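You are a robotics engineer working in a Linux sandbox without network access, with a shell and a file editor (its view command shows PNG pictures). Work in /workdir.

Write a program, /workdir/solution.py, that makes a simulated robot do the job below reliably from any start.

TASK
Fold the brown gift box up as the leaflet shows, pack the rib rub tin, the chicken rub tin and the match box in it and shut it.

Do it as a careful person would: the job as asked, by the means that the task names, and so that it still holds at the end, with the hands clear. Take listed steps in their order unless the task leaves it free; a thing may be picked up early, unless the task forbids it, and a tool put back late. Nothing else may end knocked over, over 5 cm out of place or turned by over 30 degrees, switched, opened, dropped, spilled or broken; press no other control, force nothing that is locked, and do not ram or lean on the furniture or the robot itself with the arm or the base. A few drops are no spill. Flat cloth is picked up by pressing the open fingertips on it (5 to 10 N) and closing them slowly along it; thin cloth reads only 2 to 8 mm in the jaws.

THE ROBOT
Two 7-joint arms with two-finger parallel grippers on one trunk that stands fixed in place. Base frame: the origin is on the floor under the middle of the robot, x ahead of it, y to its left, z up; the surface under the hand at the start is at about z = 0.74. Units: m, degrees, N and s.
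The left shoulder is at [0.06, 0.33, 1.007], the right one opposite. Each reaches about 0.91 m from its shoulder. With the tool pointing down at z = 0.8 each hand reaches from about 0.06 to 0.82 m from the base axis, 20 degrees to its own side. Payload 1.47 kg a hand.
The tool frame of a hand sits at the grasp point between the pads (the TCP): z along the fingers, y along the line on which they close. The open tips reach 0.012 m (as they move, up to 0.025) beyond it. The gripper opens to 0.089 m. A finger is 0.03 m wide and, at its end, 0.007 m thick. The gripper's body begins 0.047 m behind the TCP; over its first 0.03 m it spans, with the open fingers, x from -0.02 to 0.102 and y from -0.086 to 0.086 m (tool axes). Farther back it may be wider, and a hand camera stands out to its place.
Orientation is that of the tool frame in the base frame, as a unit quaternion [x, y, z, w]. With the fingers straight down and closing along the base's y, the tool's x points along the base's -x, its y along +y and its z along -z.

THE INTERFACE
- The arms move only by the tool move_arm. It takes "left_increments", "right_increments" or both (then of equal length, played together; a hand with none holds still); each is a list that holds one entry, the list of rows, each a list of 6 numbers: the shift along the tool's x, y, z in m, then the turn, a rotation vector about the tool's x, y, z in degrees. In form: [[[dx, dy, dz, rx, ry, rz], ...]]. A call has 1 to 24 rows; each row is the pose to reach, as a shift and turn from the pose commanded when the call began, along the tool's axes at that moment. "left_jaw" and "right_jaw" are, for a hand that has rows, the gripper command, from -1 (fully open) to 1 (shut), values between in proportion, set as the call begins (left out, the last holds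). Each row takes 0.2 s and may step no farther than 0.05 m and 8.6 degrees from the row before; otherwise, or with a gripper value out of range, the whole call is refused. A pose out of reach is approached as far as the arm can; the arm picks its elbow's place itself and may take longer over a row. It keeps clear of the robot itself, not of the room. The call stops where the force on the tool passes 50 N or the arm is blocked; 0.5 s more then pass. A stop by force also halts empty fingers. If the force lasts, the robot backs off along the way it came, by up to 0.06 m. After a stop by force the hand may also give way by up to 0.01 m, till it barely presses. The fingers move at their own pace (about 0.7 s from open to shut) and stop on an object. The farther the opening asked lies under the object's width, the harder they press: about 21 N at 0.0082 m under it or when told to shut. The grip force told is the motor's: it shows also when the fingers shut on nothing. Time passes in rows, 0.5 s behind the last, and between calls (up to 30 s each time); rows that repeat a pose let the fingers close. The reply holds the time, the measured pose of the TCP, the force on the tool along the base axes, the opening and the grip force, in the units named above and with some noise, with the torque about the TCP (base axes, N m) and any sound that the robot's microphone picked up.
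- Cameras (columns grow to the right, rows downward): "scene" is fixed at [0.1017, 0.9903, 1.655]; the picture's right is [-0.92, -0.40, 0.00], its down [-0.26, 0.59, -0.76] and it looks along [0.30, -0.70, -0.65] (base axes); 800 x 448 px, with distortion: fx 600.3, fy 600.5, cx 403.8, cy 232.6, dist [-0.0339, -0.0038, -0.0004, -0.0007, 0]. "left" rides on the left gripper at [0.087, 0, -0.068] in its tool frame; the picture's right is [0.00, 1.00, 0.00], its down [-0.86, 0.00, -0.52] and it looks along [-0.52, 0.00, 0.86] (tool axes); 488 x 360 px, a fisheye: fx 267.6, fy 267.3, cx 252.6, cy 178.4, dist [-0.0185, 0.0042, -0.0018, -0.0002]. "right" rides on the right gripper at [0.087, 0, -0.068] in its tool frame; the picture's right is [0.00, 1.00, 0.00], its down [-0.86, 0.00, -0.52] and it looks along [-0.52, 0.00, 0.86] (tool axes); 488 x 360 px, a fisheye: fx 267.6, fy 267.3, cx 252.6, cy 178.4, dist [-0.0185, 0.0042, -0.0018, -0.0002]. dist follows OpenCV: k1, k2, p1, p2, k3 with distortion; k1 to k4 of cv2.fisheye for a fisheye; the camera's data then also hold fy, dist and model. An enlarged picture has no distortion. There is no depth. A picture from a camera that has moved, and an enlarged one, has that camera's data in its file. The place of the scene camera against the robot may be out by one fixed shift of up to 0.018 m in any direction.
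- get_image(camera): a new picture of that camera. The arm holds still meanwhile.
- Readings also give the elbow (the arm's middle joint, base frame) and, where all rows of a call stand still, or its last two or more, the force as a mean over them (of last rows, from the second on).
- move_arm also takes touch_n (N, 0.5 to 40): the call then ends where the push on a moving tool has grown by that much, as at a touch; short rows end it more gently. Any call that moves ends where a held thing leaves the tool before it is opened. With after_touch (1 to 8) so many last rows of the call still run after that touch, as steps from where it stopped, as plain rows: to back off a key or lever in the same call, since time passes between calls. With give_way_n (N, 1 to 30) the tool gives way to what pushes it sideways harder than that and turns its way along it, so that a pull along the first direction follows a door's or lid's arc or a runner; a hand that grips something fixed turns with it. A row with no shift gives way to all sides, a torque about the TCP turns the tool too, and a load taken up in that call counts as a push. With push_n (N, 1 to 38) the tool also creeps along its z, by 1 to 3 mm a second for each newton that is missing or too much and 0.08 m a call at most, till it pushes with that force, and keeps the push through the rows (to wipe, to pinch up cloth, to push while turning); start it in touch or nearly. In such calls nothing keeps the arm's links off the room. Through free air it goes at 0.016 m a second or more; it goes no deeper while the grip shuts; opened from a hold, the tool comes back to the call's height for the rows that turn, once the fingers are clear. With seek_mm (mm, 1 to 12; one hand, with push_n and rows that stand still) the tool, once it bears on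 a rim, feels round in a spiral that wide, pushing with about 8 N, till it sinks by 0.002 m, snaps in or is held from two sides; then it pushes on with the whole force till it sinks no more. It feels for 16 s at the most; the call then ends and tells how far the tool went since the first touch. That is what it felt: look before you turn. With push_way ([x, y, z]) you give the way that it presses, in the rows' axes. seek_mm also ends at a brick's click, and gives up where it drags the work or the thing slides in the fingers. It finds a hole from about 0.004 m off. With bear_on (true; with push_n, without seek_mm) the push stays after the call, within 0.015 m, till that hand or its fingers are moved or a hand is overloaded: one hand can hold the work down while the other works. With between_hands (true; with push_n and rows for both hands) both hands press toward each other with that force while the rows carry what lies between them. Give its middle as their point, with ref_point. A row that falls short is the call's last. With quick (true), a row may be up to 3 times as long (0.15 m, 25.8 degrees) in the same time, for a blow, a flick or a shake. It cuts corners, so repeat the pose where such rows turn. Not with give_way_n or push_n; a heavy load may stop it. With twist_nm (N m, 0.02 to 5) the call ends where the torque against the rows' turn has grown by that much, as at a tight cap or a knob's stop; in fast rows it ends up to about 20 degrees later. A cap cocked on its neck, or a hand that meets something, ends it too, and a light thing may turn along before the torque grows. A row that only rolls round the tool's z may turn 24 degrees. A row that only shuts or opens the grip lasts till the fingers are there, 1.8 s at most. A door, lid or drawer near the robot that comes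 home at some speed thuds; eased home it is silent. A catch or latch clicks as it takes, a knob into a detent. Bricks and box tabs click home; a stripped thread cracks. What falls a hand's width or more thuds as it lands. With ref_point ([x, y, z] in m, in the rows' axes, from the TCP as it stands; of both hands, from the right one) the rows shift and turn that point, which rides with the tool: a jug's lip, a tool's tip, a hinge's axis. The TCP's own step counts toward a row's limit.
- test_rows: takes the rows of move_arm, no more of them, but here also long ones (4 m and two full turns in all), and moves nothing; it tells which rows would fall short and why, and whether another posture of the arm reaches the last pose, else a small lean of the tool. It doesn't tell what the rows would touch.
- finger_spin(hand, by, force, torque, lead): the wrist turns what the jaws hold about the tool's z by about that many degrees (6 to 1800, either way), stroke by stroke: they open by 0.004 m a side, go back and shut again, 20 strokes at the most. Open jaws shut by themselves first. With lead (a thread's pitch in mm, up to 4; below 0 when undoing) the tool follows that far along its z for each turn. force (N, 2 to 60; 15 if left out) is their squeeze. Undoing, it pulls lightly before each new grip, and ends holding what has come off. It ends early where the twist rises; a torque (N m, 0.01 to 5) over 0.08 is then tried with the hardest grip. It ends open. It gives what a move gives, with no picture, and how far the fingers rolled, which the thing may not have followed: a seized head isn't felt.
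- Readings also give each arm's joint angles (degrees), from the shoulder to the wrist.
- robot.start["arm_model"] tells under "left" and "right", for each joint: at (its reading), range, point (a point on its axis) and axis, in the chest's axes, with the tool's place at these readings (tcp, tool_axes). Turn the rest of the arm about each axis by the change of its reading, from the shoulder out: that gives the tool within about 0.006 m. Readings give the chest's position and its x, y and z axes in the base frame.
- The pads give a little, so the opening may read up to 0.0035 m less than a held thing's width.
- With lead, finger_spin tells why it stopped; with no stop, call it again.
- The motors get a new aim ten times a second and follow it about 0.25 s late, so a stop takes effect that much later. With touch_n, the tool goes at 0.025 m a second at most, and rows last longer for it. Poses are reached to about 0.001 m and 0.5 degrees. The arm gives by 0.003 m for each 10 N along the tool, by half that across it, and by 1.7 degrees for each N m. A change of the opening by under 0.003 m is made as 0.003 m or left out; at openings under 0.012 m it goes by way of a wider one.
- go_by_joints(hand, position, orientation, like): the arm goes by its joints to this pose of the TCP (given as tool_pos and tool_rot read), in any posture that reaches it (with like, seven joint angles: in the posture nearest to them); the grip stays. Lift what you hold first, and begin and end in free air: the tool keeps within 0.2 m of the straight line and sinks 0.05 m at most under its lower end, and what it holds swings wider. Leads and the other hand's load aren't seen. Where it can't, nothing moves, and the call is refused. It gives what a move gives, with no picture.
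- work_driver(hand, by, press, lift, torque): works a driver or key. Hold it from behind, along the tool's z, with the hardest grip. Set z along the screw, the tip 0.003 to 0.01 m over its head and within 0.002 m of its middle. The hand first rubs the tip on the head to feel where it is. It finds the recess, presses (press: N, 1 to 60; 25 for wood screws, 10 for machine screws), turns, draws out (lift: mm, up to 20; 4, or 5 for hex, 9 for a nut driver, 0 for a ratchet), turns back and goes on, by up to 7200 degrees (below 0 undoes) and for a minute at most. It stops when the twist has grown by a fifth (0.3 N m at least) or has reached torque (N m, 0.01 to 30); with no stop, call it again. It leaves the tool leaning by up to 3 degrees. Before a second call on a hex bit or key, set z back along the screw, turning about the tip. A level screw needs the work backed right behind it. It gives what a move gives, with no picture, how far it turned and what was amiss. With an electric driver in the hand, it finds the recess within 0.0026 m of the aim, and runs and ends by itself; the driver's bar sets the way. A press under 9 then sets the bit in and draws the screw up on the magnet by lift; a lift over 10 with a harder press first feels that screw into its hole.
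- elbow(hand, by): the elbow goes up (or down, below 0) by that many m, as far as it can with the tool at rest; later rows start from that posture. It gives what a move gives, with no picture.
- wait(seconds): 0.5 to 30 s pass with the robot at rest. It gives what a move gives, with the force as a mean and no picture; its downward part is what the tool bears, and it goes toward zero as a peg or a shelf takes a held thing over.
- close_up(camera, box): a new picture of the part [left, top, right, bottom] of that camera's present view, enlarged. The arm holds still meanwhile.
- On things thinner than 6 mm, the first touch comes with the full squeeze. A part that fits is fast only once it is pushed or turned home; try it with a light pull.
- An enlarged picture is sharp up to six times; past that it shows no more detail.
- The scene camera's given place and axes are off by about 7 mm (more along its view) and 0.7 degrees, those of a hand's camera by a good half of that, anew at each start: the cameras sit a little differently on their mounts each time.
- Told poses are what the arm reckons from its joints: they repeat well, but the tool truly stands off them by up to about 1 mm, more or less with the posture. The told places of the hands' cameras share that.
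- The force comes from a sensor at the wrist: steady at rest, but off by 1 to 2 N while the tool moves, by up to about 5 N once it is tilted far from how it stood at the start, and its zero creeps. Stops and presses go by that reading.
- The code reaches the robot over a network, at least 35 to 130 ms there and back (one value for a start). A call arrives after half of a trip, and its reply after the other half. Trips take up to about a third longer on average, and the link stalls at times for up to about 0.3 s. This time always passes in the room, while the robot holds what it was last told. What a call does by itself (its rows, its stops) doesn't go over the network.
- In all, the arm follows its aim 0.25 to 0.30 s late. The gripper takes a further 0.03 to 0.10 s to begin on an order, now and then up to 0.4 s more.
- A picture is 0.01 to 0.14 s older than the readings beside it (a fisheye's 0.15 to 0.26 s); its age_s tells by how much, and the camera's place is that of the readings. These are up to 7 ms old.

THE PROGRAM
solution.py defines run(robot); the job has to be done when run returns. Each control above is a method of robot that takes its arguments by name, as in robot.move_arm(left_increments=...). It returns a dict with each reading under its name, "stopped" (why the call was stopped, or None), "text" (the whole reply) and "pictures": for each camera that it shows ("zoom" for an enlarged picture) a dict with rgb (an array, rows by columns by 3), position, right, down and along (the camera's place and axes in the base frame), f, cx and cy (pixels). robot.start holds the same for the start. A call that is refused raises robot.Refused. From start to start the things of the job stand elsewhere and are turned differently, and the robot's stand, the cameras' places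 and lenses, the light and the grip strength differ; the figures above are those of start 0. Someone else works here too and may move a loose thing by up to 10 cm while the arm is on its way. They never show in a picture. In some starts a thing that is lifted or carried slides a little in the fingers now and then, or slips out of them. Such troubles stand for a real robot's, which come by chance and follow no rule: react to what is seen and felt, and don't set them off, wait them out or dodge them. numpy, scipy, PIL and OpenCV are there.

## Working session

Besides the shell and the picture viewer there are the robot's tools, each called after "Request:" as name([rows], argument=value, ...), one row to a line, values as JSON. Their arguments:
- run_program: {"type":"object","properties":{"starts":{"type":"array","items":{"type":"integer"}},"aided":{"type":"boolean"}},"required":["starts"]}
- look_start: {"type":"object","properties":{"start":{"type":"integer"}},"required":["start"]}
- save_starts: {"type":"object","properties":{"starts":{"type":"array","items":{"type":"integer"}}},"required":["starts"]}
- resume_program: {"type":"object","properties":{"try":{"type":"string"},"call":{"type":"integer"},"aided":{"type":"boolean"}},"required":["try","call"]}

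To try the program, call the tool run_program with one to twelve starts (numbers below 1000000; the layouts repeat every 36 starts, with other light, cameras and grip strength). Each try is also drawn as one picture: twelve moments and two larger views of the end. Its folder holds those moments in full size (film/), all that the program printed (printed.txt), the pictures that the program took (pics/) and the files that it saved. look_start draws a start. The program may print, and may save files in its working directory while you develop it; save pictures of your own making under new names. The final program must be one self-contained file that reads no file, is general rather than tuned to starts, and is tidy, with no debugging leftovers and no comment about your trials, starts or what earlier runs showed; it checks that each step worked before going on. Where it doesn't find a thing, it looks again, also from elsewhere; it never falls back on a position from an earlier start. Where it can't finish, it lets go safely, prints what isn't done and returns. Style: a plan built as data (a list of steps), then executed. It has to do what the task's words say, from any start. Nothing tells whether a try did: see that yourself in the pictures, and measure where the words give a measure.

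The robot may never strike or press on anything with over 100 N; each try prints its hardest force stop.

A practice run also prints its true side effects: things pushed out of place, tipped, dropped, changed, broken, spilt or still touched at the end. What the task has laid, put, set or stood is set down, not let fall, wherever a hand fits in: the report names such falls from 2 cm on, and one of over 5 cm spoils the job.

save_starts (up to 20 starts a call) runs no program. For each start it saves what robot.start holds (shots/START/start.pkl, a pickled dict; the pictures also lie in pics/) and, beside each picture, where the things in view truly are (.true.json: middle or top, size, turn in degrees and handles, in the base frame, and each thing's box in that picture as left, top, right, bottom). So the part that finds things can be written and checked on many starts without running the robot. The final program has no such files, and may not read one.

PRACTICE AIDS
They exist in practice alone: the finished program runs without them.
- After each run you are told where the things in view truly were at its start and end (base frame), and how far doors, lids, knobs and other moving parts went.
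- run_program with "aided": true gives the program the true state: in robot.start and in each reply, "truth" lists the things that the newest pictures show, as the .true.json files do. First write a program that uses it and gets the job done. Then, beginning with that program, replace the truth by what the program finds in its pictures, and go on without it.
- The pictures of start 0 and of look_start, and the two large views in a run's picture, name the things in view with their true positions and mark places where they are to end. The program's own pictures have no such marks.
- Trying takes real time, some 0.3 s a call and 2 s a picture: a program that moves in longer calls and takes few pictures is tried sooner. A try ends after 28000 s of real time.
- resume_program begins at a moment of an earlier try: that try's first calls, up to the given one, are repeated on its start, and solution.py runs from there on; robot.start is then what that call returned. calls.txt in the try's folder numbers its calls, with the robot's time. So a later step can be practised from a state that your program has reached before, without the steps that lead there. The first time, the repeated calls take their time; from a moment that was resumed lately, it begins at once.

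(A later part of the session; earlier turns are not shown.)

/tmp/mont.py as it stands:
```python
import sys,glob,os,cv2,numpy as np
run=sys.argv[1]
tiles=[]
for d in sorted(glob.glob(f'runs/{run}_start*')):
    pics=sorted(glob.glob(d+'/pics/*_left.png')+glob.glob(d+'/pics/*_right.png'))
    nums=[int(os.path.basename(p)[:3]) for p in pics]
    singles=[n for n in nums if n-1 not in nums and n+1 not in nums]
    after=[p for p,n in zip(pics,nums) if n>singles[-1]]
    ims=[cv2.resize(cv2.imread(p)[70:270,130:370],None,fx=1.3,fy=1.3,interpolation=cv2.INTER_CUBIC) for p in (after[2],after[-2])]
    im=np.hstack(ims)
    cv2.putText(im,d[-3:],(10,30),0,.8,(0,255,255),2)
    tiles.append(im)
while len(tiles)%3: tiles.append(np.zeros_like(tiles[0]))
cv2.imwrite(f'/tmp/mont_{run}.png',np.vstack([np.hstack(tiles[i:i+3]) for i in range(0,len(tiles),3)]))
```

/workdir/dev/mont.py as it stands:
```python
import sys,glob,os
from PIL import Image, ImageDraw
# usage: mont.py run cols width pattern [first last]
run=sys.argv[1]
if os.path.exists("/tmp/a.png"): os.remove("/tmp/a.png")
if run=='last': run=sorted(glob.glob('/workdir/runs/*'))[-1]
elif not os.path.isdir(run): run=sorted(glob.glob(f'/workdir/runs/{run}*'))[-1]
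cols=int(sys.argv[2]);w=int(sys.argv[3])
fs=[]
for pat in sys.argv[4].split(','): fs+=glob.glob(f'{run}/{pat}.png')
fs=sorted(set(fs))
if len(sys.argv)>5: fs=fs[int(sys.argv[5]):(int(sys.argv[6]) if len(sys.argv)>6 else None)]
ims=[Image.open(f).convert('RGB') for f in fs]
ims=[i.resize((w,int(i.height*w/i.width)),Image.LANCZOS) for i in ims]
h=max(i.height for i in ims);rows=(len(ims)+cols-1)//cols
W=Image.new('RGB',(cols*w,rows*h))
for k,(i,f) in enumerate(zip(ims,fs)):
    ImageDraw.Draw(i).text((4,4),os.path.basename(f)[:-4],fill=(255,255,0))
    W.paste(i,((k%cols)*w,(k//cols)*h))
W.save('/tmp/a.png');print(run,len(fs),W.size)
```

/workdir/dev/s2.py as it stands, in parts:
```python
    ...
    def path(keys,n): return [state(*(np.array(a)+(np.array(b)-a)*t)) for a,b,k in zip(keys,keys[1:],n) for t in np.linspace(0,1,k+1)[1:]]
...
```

```bash
cd /workdir && md5sum solution.py /tmp/final_v2.py && python3 /tmp/mont.py 077; ls runs | tail -30; wc solution.py
```

```text
2f31f0fba9bef4b7230d5a27c55bb6c5  solution.py
2f31f0fba9bef4b7230d5a27c55bb6c5  /tmp/final_v2.py
075_start226
075_start227
075_start228
075_start229
075_start230
075_start231
075_start232
075_start233
075_start234
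075_start235
076_start200
076_start205
076_start209
076_start213
076_start219
076_start221
076_start227
076_start231
077_start260
077_start261
077_start262
077_start263
077_start264
077_start265
077_start266
077_start267
077_start268
077_start269
077_start270
077_start271
 1532  9044 74508 solution.py
```

View /tmp/mont_077.png

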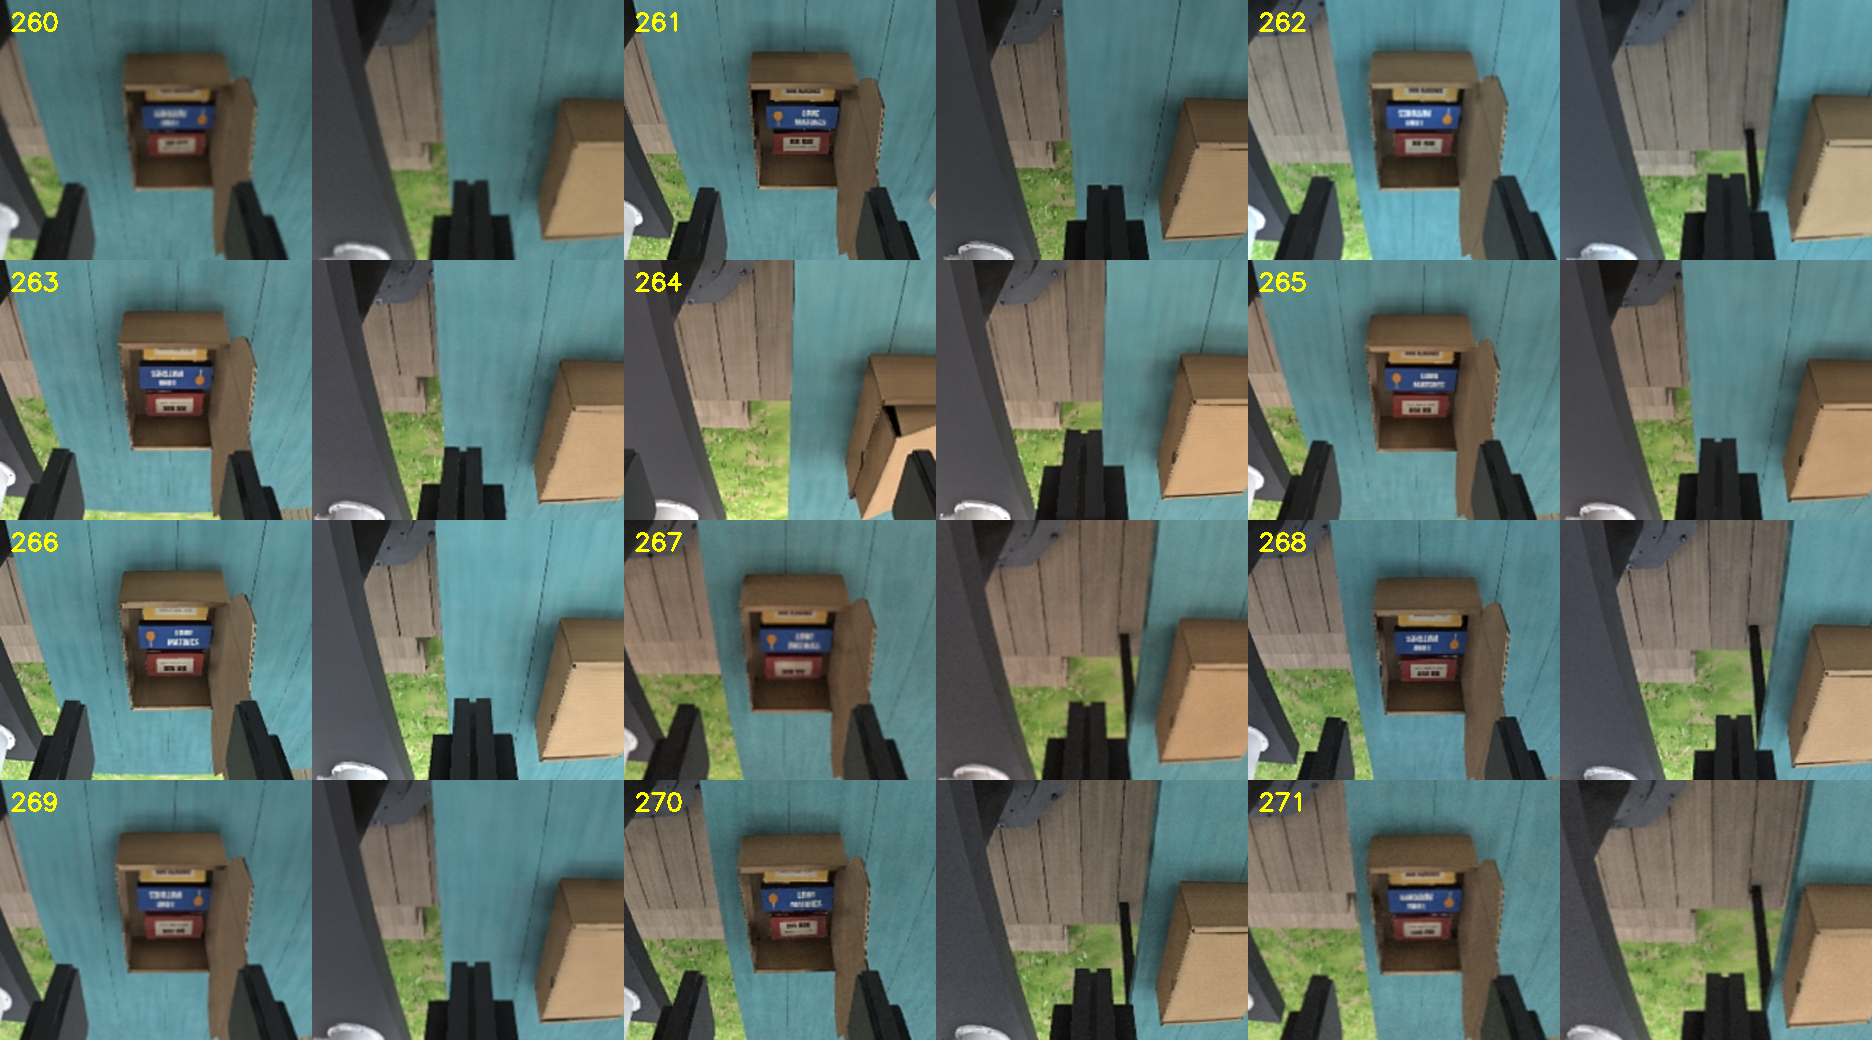

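```bash
cd /workdir && cat /tmp/mont.py; sed -n 1,400p solution.py
```

```text
import sys,glob,os,cv2,numpy as np
run=sys.argv[1]
tiles=[]
for d in sorted(glob.glob(f'runs/{run}_start*')):
    pics=sorted(glob.glob(d+'/pics/*_left.png')+glob.glob(d+'/pics/*_right.png'))
    nums=[int(os.path.basename(p)[:3]) for p in pics]
    singles=[n for n in nums if n-1 not in nums and n+1 not in nums]
    after=[p for p,n in zip(pics,nums) if n>singles[-1]]
    ims=[cv2.resize(cv2.imread(p)[70:270,130:370],None,fx=1.3,fy=1.3,interpolation=cv2.INTER_CUBIC) for p in (after[2],after[-2])]
    im=np.hstack(ims)
    cv2.putText(im,d[-3:],(10,30),0,.8,(0,255,255),2)
    tiles.append(im)
while len(tiles)%3: tiles.append(np.zeros_like(tiles[0]))
cv2.imwrite(f'/tmp/mont_{run}.png',np.vstack([np.hstack(tiles[i:i+3]) for i in range(0,len(tiles),3)]))
"""Folds the gift box as its leaflet shows, packs the two tins and the match box in it and shuts it.

The work is the list PLAN at the end of this file. Places in the room are in metres in the robot's
base frame; places on the box are in millimetres in the frame of its floor; angles are in degrees.
"""
from collections import namedtuple
from contextlib import suppress
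from itertools import cycle, product

import cv2
import numpy as np
from scipy.spatial.transform import Rotation

TABLE = 0.74
UP = np.array([0.0, 0.0, 1.0])
HANDS = ('left', 'right')
SIDE = {'left': -1, 'right': 1}
OTHER = {'left': 'right', 'right': 'left'}
WIDE = 0.0889


class Failed(Exception):
    """A step did not come out as it should."""


def require(condition, otherwise):
    if not condition:
        raise Failed(otherwise)


# ---------------------------------------------------------------- geometry

def sin(angle):
    return np.sin(np.radians(angle))


def cos(angle):
    return np.cos(np.radians(angle))


def wrap(angle, period=360):
    return (angle + period / 2) % period - period / 2


def unit(vector):
    vector = np.asarray(vector, float)
    return vector / np.linalg.norm(vector)


def rot(axis, angle):
    return cv2.Rodrigues(unit(axis) * np.radians(angle))[0]


def pointing(z, x):
    """The tool's axes with the fingers along z and the camera on the side of x."""
    z = unit(z)
    x = unit(x - z * (z @ x))
    return np.column_stack([x, np.cross(z, x), z])


def down(angle):
    """Fingers straight down, the camera at this bearing from them."""
    return pointing(-UP, np.array([cos(angle), sin(angle), 0]))


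def bearing(R):
    """Which way a frame's x axis points, seen from above."""
    return np.degrees(np.arctan2(R[1, 0], R[0, 0]))


def steps(first, last, size):
    return np.linspace(first, last, int(np.ceil(abs(last - first) / size)) + 1)[1:]


def tween(keys, counts):
    """Values that lead from key to key, so many of them for each stretch."""
    keys = np.array(keys, float)
    return [a + (b - a) * i / n for a, b, n in zip(keys, keys[1:], counts) for i in range(1, n + 1)]


class Pose(namedtuple('Pose', 'p R')):
    """Place and axes of a tool."""

    def shifted(self, by):
        return Pose(self.p + np.asarray(by), self.R)

    def back(self, by):
        return self.shifted(-by * self.R[:, 2])

    def toward(self, other, share):
        turn = Rotation.from_matrix(self.R.T @ other.R).as_rotvec()
        return Pose(self.p + (other.p - self.p) * share, self.R @ cv2.Rodrigues(turn * share)[0])

    def gap(self, other):
        turn = Rotation.from_matrix(self.R.T @ other.R).magnitude()
        return np.linalg.norm(other.p - self.p), np.degrees(turn)

    def near(self, other, distance, angle):
        return np.less(self.gap(other), (distance, angle)).all()


def tip(point, R, opening=0.0, aside=0.0):
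    """The pose that puts the fingertips' middle, or a spot aside of it along tool y, at a point."""
    swing = (opening / 2 - 0.009) / 0.055
    beyond = 0.055 * np.sqrt(1 - swing ** 2) - 0.0299
    return Pose(point - R @ np.array([0, aside, beyond]), R)


def on_corner(point, R):
    """The pose in which shut fingers that lean stand on their lowest corner, their middle above a point."""
    return tip(point + UP * (np.abs(R[2]) @ (0.015, 0.006, 0)), R)


def pad(point, R, opening, way, behind=0.0):
    """The pose that puts the pad's end of the finger lying toward `way` at a point."""
    return tip(point, R, opening, np.sign(R[:, 1] @ way) * (opening / 2 + behind))


# ---------------------------------------------------------------- the things

class Plate:
    """A flat part: its outline, sampled densely, its thickness and the crease that it hangs on."""

    def __init__(self, outline, thickness, parent=None, crease=(0, 0), axis=(1, 0)):
        self.outline = np.array(outline, float) / 1000
        self.thickness = thickness / 1000
        self.parent = parent
        self.crease = np.array([*crease, thickness / 2]) / 1000
        self.axis = np.array([*axis, 0.0])
        points, tangents = [], []
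        for a, b in zip(self.outline, np.roll(self.outline, -1, axis=0)):
            count = int(np.linalg.norm(b - a) / 0.007) + 1
            points += [[*(a + (b - a) * (i + 0.5) / count), 0] for i in range(count)]
            tangents += [[*unit(b - a), 0]] * count
        self.points, self.tangents = np.array(points), np.array(tangents)


CARD = 2.8


def gift_box():
    """The blank lying flat: x to the right, y toward the lid, z up, the origin under the floor."""
    def both(half):
        return half + [(-x, y) for x, y in reversed(half)]

    plates = {
        'floor': Plate(both([(108.2, -66.5), (108.2, 66.5)]), CARD),
        'front': Plate(both([(4, -129.5), (8, -132.5), (11, -139.5), (104.8, -139.5), (104.8, -66.5)]),
                       CARD, 'floor', (0, -66.5), (-1, 0)),
        'back': Plate(both([(104.8, 66.5), (104.8, 139.7)]), CARD, 'floor', (0, 66.5)),
        'lid': Plate(both([(97, 139.7), (97, 269)]), CARD, 'back', (0, 139.7)),
        'flap': Plate(both([(92, 269), (92, 315), (89.3, 325.5), (82, 332.8), (72, 335.5)]), CARD, 'lid', (0, 269)),
    }
    ear = [(104.8, 68.5), (166.8, 68.5), (166.8, 121), (142, 134.3), (104.8, 137.2)]
    sides = {
        'front ear': ('front', [(x, -y) for x, y in ear]),
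        'back ear': ('back', ear),
        'outer': ('floor', [(108.2, -67.3), (181.3, -67.3), (181.3, 67.3), (108.2, 67.3)]),
        'top': ('{} outer', [(181.3, -63.7), (188.1, -63.7), (188.1, 63.7), (181.3, 63.7)]),
        'inner': ('{} top', [(188.1, -63.3), (259.2, -60.8), (259.2, -48), (260.7, -46), (260.7, -24), (259.2, -22),
                             (259.2, 22), (260.7, 24), (260.7, 46), (259.2, 48), (259.2, 60.8), (188.1, 63.3)]),
        'wing': ('lid', [(97, 141), (106, 142.5), (119, 148.7), (131, 158), (143, 171), (158, 193),
                         (160.4, 200), (160.4, 238.7), (97, 262.8)]),
    }
    for (side, k), (name, (parent, outline)) in product(SIDE.items(), sides.items()):
        plates[f'{side} {name}'] = Plate([(k * x, y) for x, y in outline], CARD, parent.format(side),
                                         (k * outline[0][0], 0), (0, -k))
    return plates


class Thing:
    """Plates joined by creases: where the first one lies and how far each crease is bent."""

    def __init__(self, plates, c, R, angles=()):
        self.plates, self.c, self.R, self.angles = plates, np.array(c, float), R, dict(angles)
        self.frames = {}

    @property
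    def yaw(self):
        return bearing(self.R)

    def angle(self, name):
        return self.angles.get(name, 0)

    def bent(self, angles=(), **more):
        return Thing(self.plates, self.c, self.R, {**self.angles, **dict(angles), **more})

    def moved(self, by):
        return Thing(self.plates, self.c + by, self.R, self.angles)

    def laid(self, place, yaw):
        """The same thing, level on the table."""
        return Thing(self.plates, [place[0], place[1], TABLE], rot(UP, yaw), self.angles)

    def carried(self, start, end):
        """The same thing after a ride with a tool from one pose to another."""
        turn = end.R @ start.R.T
        return Thing(self.plates, end.p + turn @ (self.c - start.p), turn @ self.R, self.angles)

    def swung(self, point, axis, angle):
        turn, pivot = rot(self.V(*axis), angle), self.P(*point)
        return Thing(self.plates, pivot + turn @ (self.c - pivot), turn @ self.R, self.angles)

    def grounded(self):
        return self.moved(UP * (TABLE - self.rim()[0][:, 2].min()))

    def frame(self, name):
        if name is None:
            return self.R, self.c
        if name not in self.frames:
            plate = self.plates[name]
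            R, c = self.frame(plate.parent)
            turn = rot(plate.axis, self.angle(name))
            self.frames[name] = R @ turn, c + R @ (plate.crease - turn @ plate.crease)
        return self.frames[name]

    def P(self, x, y, z=CARD / 2, on=None):
        """A point of a plate, given in millimetres as on the flat blank, in the room."""
        R, c = self.frame(on)
        return c + R @ np.array([x, y, z]) / 1000

    def V(self, x, y, z, on=None):
        """A direction that rides on a plate, in the room."""
        return self.frame(on)[0] @ np.array([x, y, z], float)

    def rim(self):
        """Points round all plates on their lower and upper faces, and the outline's direction there."""
        parts = []
        for name, plate in self.plates.items():
            R, c = self.frame(name)
            lower = plate.points @ R.T + c
            parts.append([lower, lower + R[:, 2] * plate.thickness, plate.tangents @ R.T])
        return np.concatenate(parts, axis=1)

    def rings(self, rim):
        """Splits values that belong to the rim's points by plate."""
        return np.split(rim, np.cumsum([len(plate.points) for plate in self.plates.values()])[:-1])

    def pinch(self, on, x, y, inward, camera):
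        """The pose that holds a plate by its faces, with the fingertips at (x, y)."""
        return tip(self.P(x, y, on=on), pointing(self.V(*inward, 0, on), self.V(*camera, 0, on)), 0.003)


def block(length, width, height):
    corners = [(length * i / 2, width * j / 2) for i, j in ((-1, -1), (1, -1), (1, 1), (-1, 1))]
    return Thing({'body': Plate(corners, height, axis=(0, 1))}, [0, 0, TABLE], np.eye(3))


BLANK = Thing(gift_box(), [0, 0, TABLE], np.eye(3))
Item = namedtuple('Item', 'colour length width height')
ITEMS = {
    'rib rub tin': Item('red', 94, 54, 16),
    'chicken rub tin': Item('yellow', 94, 54, 16),
    'match box': Item('blue', 110, 46, 16),
}


# ---------------------------------------------------------------- seeing

# Colours as logarithms of red and of blue over green, counted from the table's colour.
TONES = {'table': (0, 0), 'card': (0.53, -0.25), 'red': (1.0, -0.05), 'yellow': (0.5, -0.68),
         'blue': (0.02, 0.41), 'grey': (0.38, -0.03), 'green': (0.15, -0.6)}
CELL = 0.004
GRID = np.stack(np.meshgrid(np.arange(0, 1.2, CELL), np.arange(-0.8, 0.8, CELL), [TABLE], indexing='ij'), -1)[:, :, 0]


class Fit(namedtuple('Fit', 'thing found wrong')):
    """A thing fitted to pictures: how many points of its outline were found, how many lie on bare table."""

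    @property
    def score(self):
        return self.found - 3 * self.wrong

    def sound(self, least):
        return self.found >= least and self.wrong < 0.2 * self.found


def sample(image, pixels, how=cv2.INTER_LINEAR):
    return cv2.remap(image, pixels.astype(np.float32), None, how)


def cell_of(points):
    """Points of the room as (column, row) of the table map."""
    return np.round((points - GRID[0, 0])[..., 1::-1] / CELL).astype(np.int32)


def footprint(thing, margin=0.0):
    """The cells of the table map that a thing covers, grown by a margin."""
    cells = np.zeros(GRID.shape[:2], np.uint8)
    for ring in thing.rings(cell_of(thing.rim()[0])):
        cv2.fillPoly(cells, [ring], 1)
    return clearance(cells) <= margin


def clearance(cells):
    """For each cell of the table map, how far the nearest of the given cells is."""
    return cv2.distanceTransform((cells == 0).astype(np.uint8), cv2.DIST_L2, 5) * CELL


class View:
    """A picture from a hand's fisheye camera."""

    def __init__(self, hand, picture, mount):
        self.hand, self.picture, self.mount = hand, picture, mount
        self.rgb = cv2.GaussianBlur(picture['rgb'].astype(np.float32), (0, 0), 0.6)
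        logs = np.log(self.rgb + 4)
        tone = logs[..., ::2] - logs[..., 1:2]
        teal = (np.abs(tone - (-0.38, 0.03)) < 0.18).all(-1) & (self.rgb[..., 1] > 50)
        tone -= np.median(tone[teal], axis=0) if teal.sum() > 2000 else (-0.38, 0.03)
        offs = {name: np.linalg.norm(tone - centre, axis=-1) for name, centre in TONES.items()}
        nearest = np.minimum.reduce(list(offs.values()))
        lit = self.rgb.max(-1) > 30
        self.masks = {name: ((off == nearest) & (off < 0.3) & lit).astype(np.uint8) for name, off in offs.items()}
        self.masks['other'] = 1 - self.masks['table']

    def camera(self):
        """The camera's place and axes, corrected for how it sits on its mount."""
        axes = np.column_stack([self.picture[axis] for axis in ('right', 'down', 'along')])
        return self.picture['position'] + axes @ self.mount[:3], axes @ cv2.Rodrigues(self.mount[3:])[0]

    def project(self, points):
        eye, axes = self.camera()
        ray = (points - eye) @ axes
        radius = np.hypot(ray[..., 0], ray[..., 1]) + 1e-12
        angle = np.minimum(np.arctan2(radius, ray[..., 2]), 1.6)
        angle = angle * np.polyval([*self.picture['dist'][::-1], 1], angle ** 2)
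        focus = np.array([self.picture['f'], self.picture['fy']])
        return ray[..., :2] * (angle / radius)[..., None] * focus + (self.picture['cx'], self.picture['cy'])

    def shows(self, pixels):
        return ((pixels > 4) & (pixels < np.array(self.rgb.shape[1::-1]) - 5)).all(-1)

    def cover(self, thing):
        """The pixels that a thing would cover."""
        cover = np.zeros(self.rgb.shape[:2], np.uint8)
        for face in self.project(thing.rim()[:2]):
            for ring in thing.rings(np.round(face * 16).astype(np.int32)):
                cv2.fillPoly(cover, [ring], 1, shift=4)
        return cover

    def outline(self, thing):
        """Where a thing's outline would lie: which points of its rim, on which face, facing which way."""
        lower, upper, tangents = thing.rim()
        faces, cover = np.array([self.project(lower), self.project(upper)]), self.cover(thing)
        along = self.project(lower + tangents * 1e-3) - faces[0]
        normals = along[:, ::-1] * (1, -1) / (np.linalg.norm(along, axis=1, keepdims=True) + 1e-9)
        index, normals = np.tile(np.arange(len(lower)), 2), np.vstack([normals, -normals])
        face = (((faces[1] - faces[0])[index] * normals).sum(1) > 0).astype(int)
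        pixels = faces[face, index]
        probes = pixels[:, None] + normals[:, None] * np.array([-3, 2.5, 4])[:, None]
        keep = (sample(cover, probes, cv2.INTER_NEAREST) == (1, 0, 0)).all(1) & self.shows(pixels)
        return face[keep], index[keep], pixels[keep], normals[keep]

    def bare(self, thing):
        """For the points of a thing's outline, whether the table shows inside."""
        _, _, pixels, normals = self.outline(thing)
        column, row = np.round(pixels - 3 * normals).astype(int).T
        return self.masks['table'][row, column] > 0

    def borders(self, pixels, normals, reach, inner):
        """How far along each normal the nearest change from `inner` to table lies (nan for none)."""
        if not len(pixels):
            return np.zeros(0)
        run = np.arange(-reach - 3, reach + 3.1, 0.5)
        line = pixels[:, None] + normals[:, None] * run[:, None]
        rgb = sample(self.rgb, line)
        inside, middle, outside = rgb[:, :-12], rgb[:, 6:-6], rgb[:, 12:]
        level = ((middle - (inside + outside) / 2) * (inside - outside)).sum(-1)
        fits = (sample(self.masks[inner], line[:, :-12], cv2.INTER_NEAREST)
                & sample(self.masks['table'], line[:, 12:], cv2.INTER_NEAREST)
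                & self.shows(line[:, 6:-6]) & (np.linalg.norm(inside - outside, axis=-1) > 20))
        crossing = (fits[:, :-1] & fits[:, 1:]).astype(bool) & (level[:, :-1] >= 0) & (level[:, 1:] < 0)
        at = run[6:-7] + 0.5 * level[:, :-1] / np.maximum(level[:, :-1] - level[:, 1:], 1e-6)
        at = np.where(crossing, at, np.inf)
        nearest = at[np.arange(len(at)), np.abs(at).argmin(1)]
        return np.where(np.isfinite(nearest), nearest, np.nan)


def fit(views, guess, inner, bends=(), slack=(0.02, 10), reaches=(24, 16, 10, 6, 4, 3, 3), calibrate=False):
    """Moves and bends a thing until its outline lies on the borders with the table in the views.

    `slack` says how far it may have shifted and turned, `bends` how far each crease may be off.
    With `calibrate` the cameras' places on their mounts are adjusted too.
    """
    bends = dict(bends)
    mounts = list({view.hand: view.mount for view in views}.values()) if calibrate else []
    spread = np.array([slack[0], slack[0], slack[1], 0.5, *bends.values(), *([0.004] * 3 + [0.008] * 3) * len(mounts)])

    def state(x):
        x = x * spread
        for mount, values in zip(mounts, x[4 + len(bends):].reshape(-1, 6)):
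            mount[:] = values
        angles = {name: guess.angle(name) + by for name, by in zip(bends, x[4:])}
        return Thing(guess.plates, guess.c + [x[0], x[1], 0], rot(UP, x[2]) @ guess.R, {**guess.angles, **angles})

    def across(x, outlines):
        rim = state(x).rim()
        return np.concatenate([(view.project(rim[face, index]) * normals).sum(1) + x[3] * spread[3]
                               for view, (face, index, _, normals) in zip(views, outlines)])
```

```bash
cd /workdir && cat runs/077_start264/printed.txt; ls runs/077_start264 ; ls runs/077_start264/pics/*.png | tail -24
python3 - <<'E'
import glob,cv2,numpy as np,os
p=sorted(glob.glob('runs/077_start264/pics/*_left.png')+glob.glob('runs/077_start264/pics/*_right.png'))[-20:]
t=[]
for f in p:
    im=cv2.resize(cv2.imread(f),None,fx=0.75,fy=0.75)
    cv2.putText(im,os.path.basename(f),(5,20),0,.6,(0,255,255),2)
    t.append(im)
cv2.imwrite('/tmp/m264.png',np.vstack([np.hstack(t[i:i+5]) for i in range(0,20,5)]))
E
```

```text
Could not bring the blank to the table's edge: a finger came down on the match box.
The box is folded, packed and shut.
calls.txt
film
film.png
pics
printed.txt
solution.py
runs/077_start264/pics/296_right.png
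runs/077_start264/pics/308_left.png
runs/077_start264/pics/309_right.png
runs/077_start264/pics/312_left.png
runs/077_start264/pics/319_left.png
runs/077_start264/pics/320_right.png
runs/077_start264/pics/328_left.png
runs/077_start264/pics/329_right.png
runs/077_start264/pics/335_left.png
runs/077_start264/pics/336_right.png
runs/077_start264/pics/340_left.png
runs/077_start264/pics/341_right.png
runs/077_start264/pics/350_left.png
runs/077_start264/pics/351_right.png
runs/077_start264/pics/360_left.png
runs/077_start264/pics/361_right.png
runs/077_start264/pics/370_left.png
runs/077_start264/pics/372_right.png
runs/077_start264/pics/377_left.png
runs/077_start264/pics/378_right.png
runs/077_start264/pics/391_left.png
runs/077_start264/pics/392_right.png
runs/077_start264/pics/401_left.png
runs/077_start264/pics/402_right.png
```

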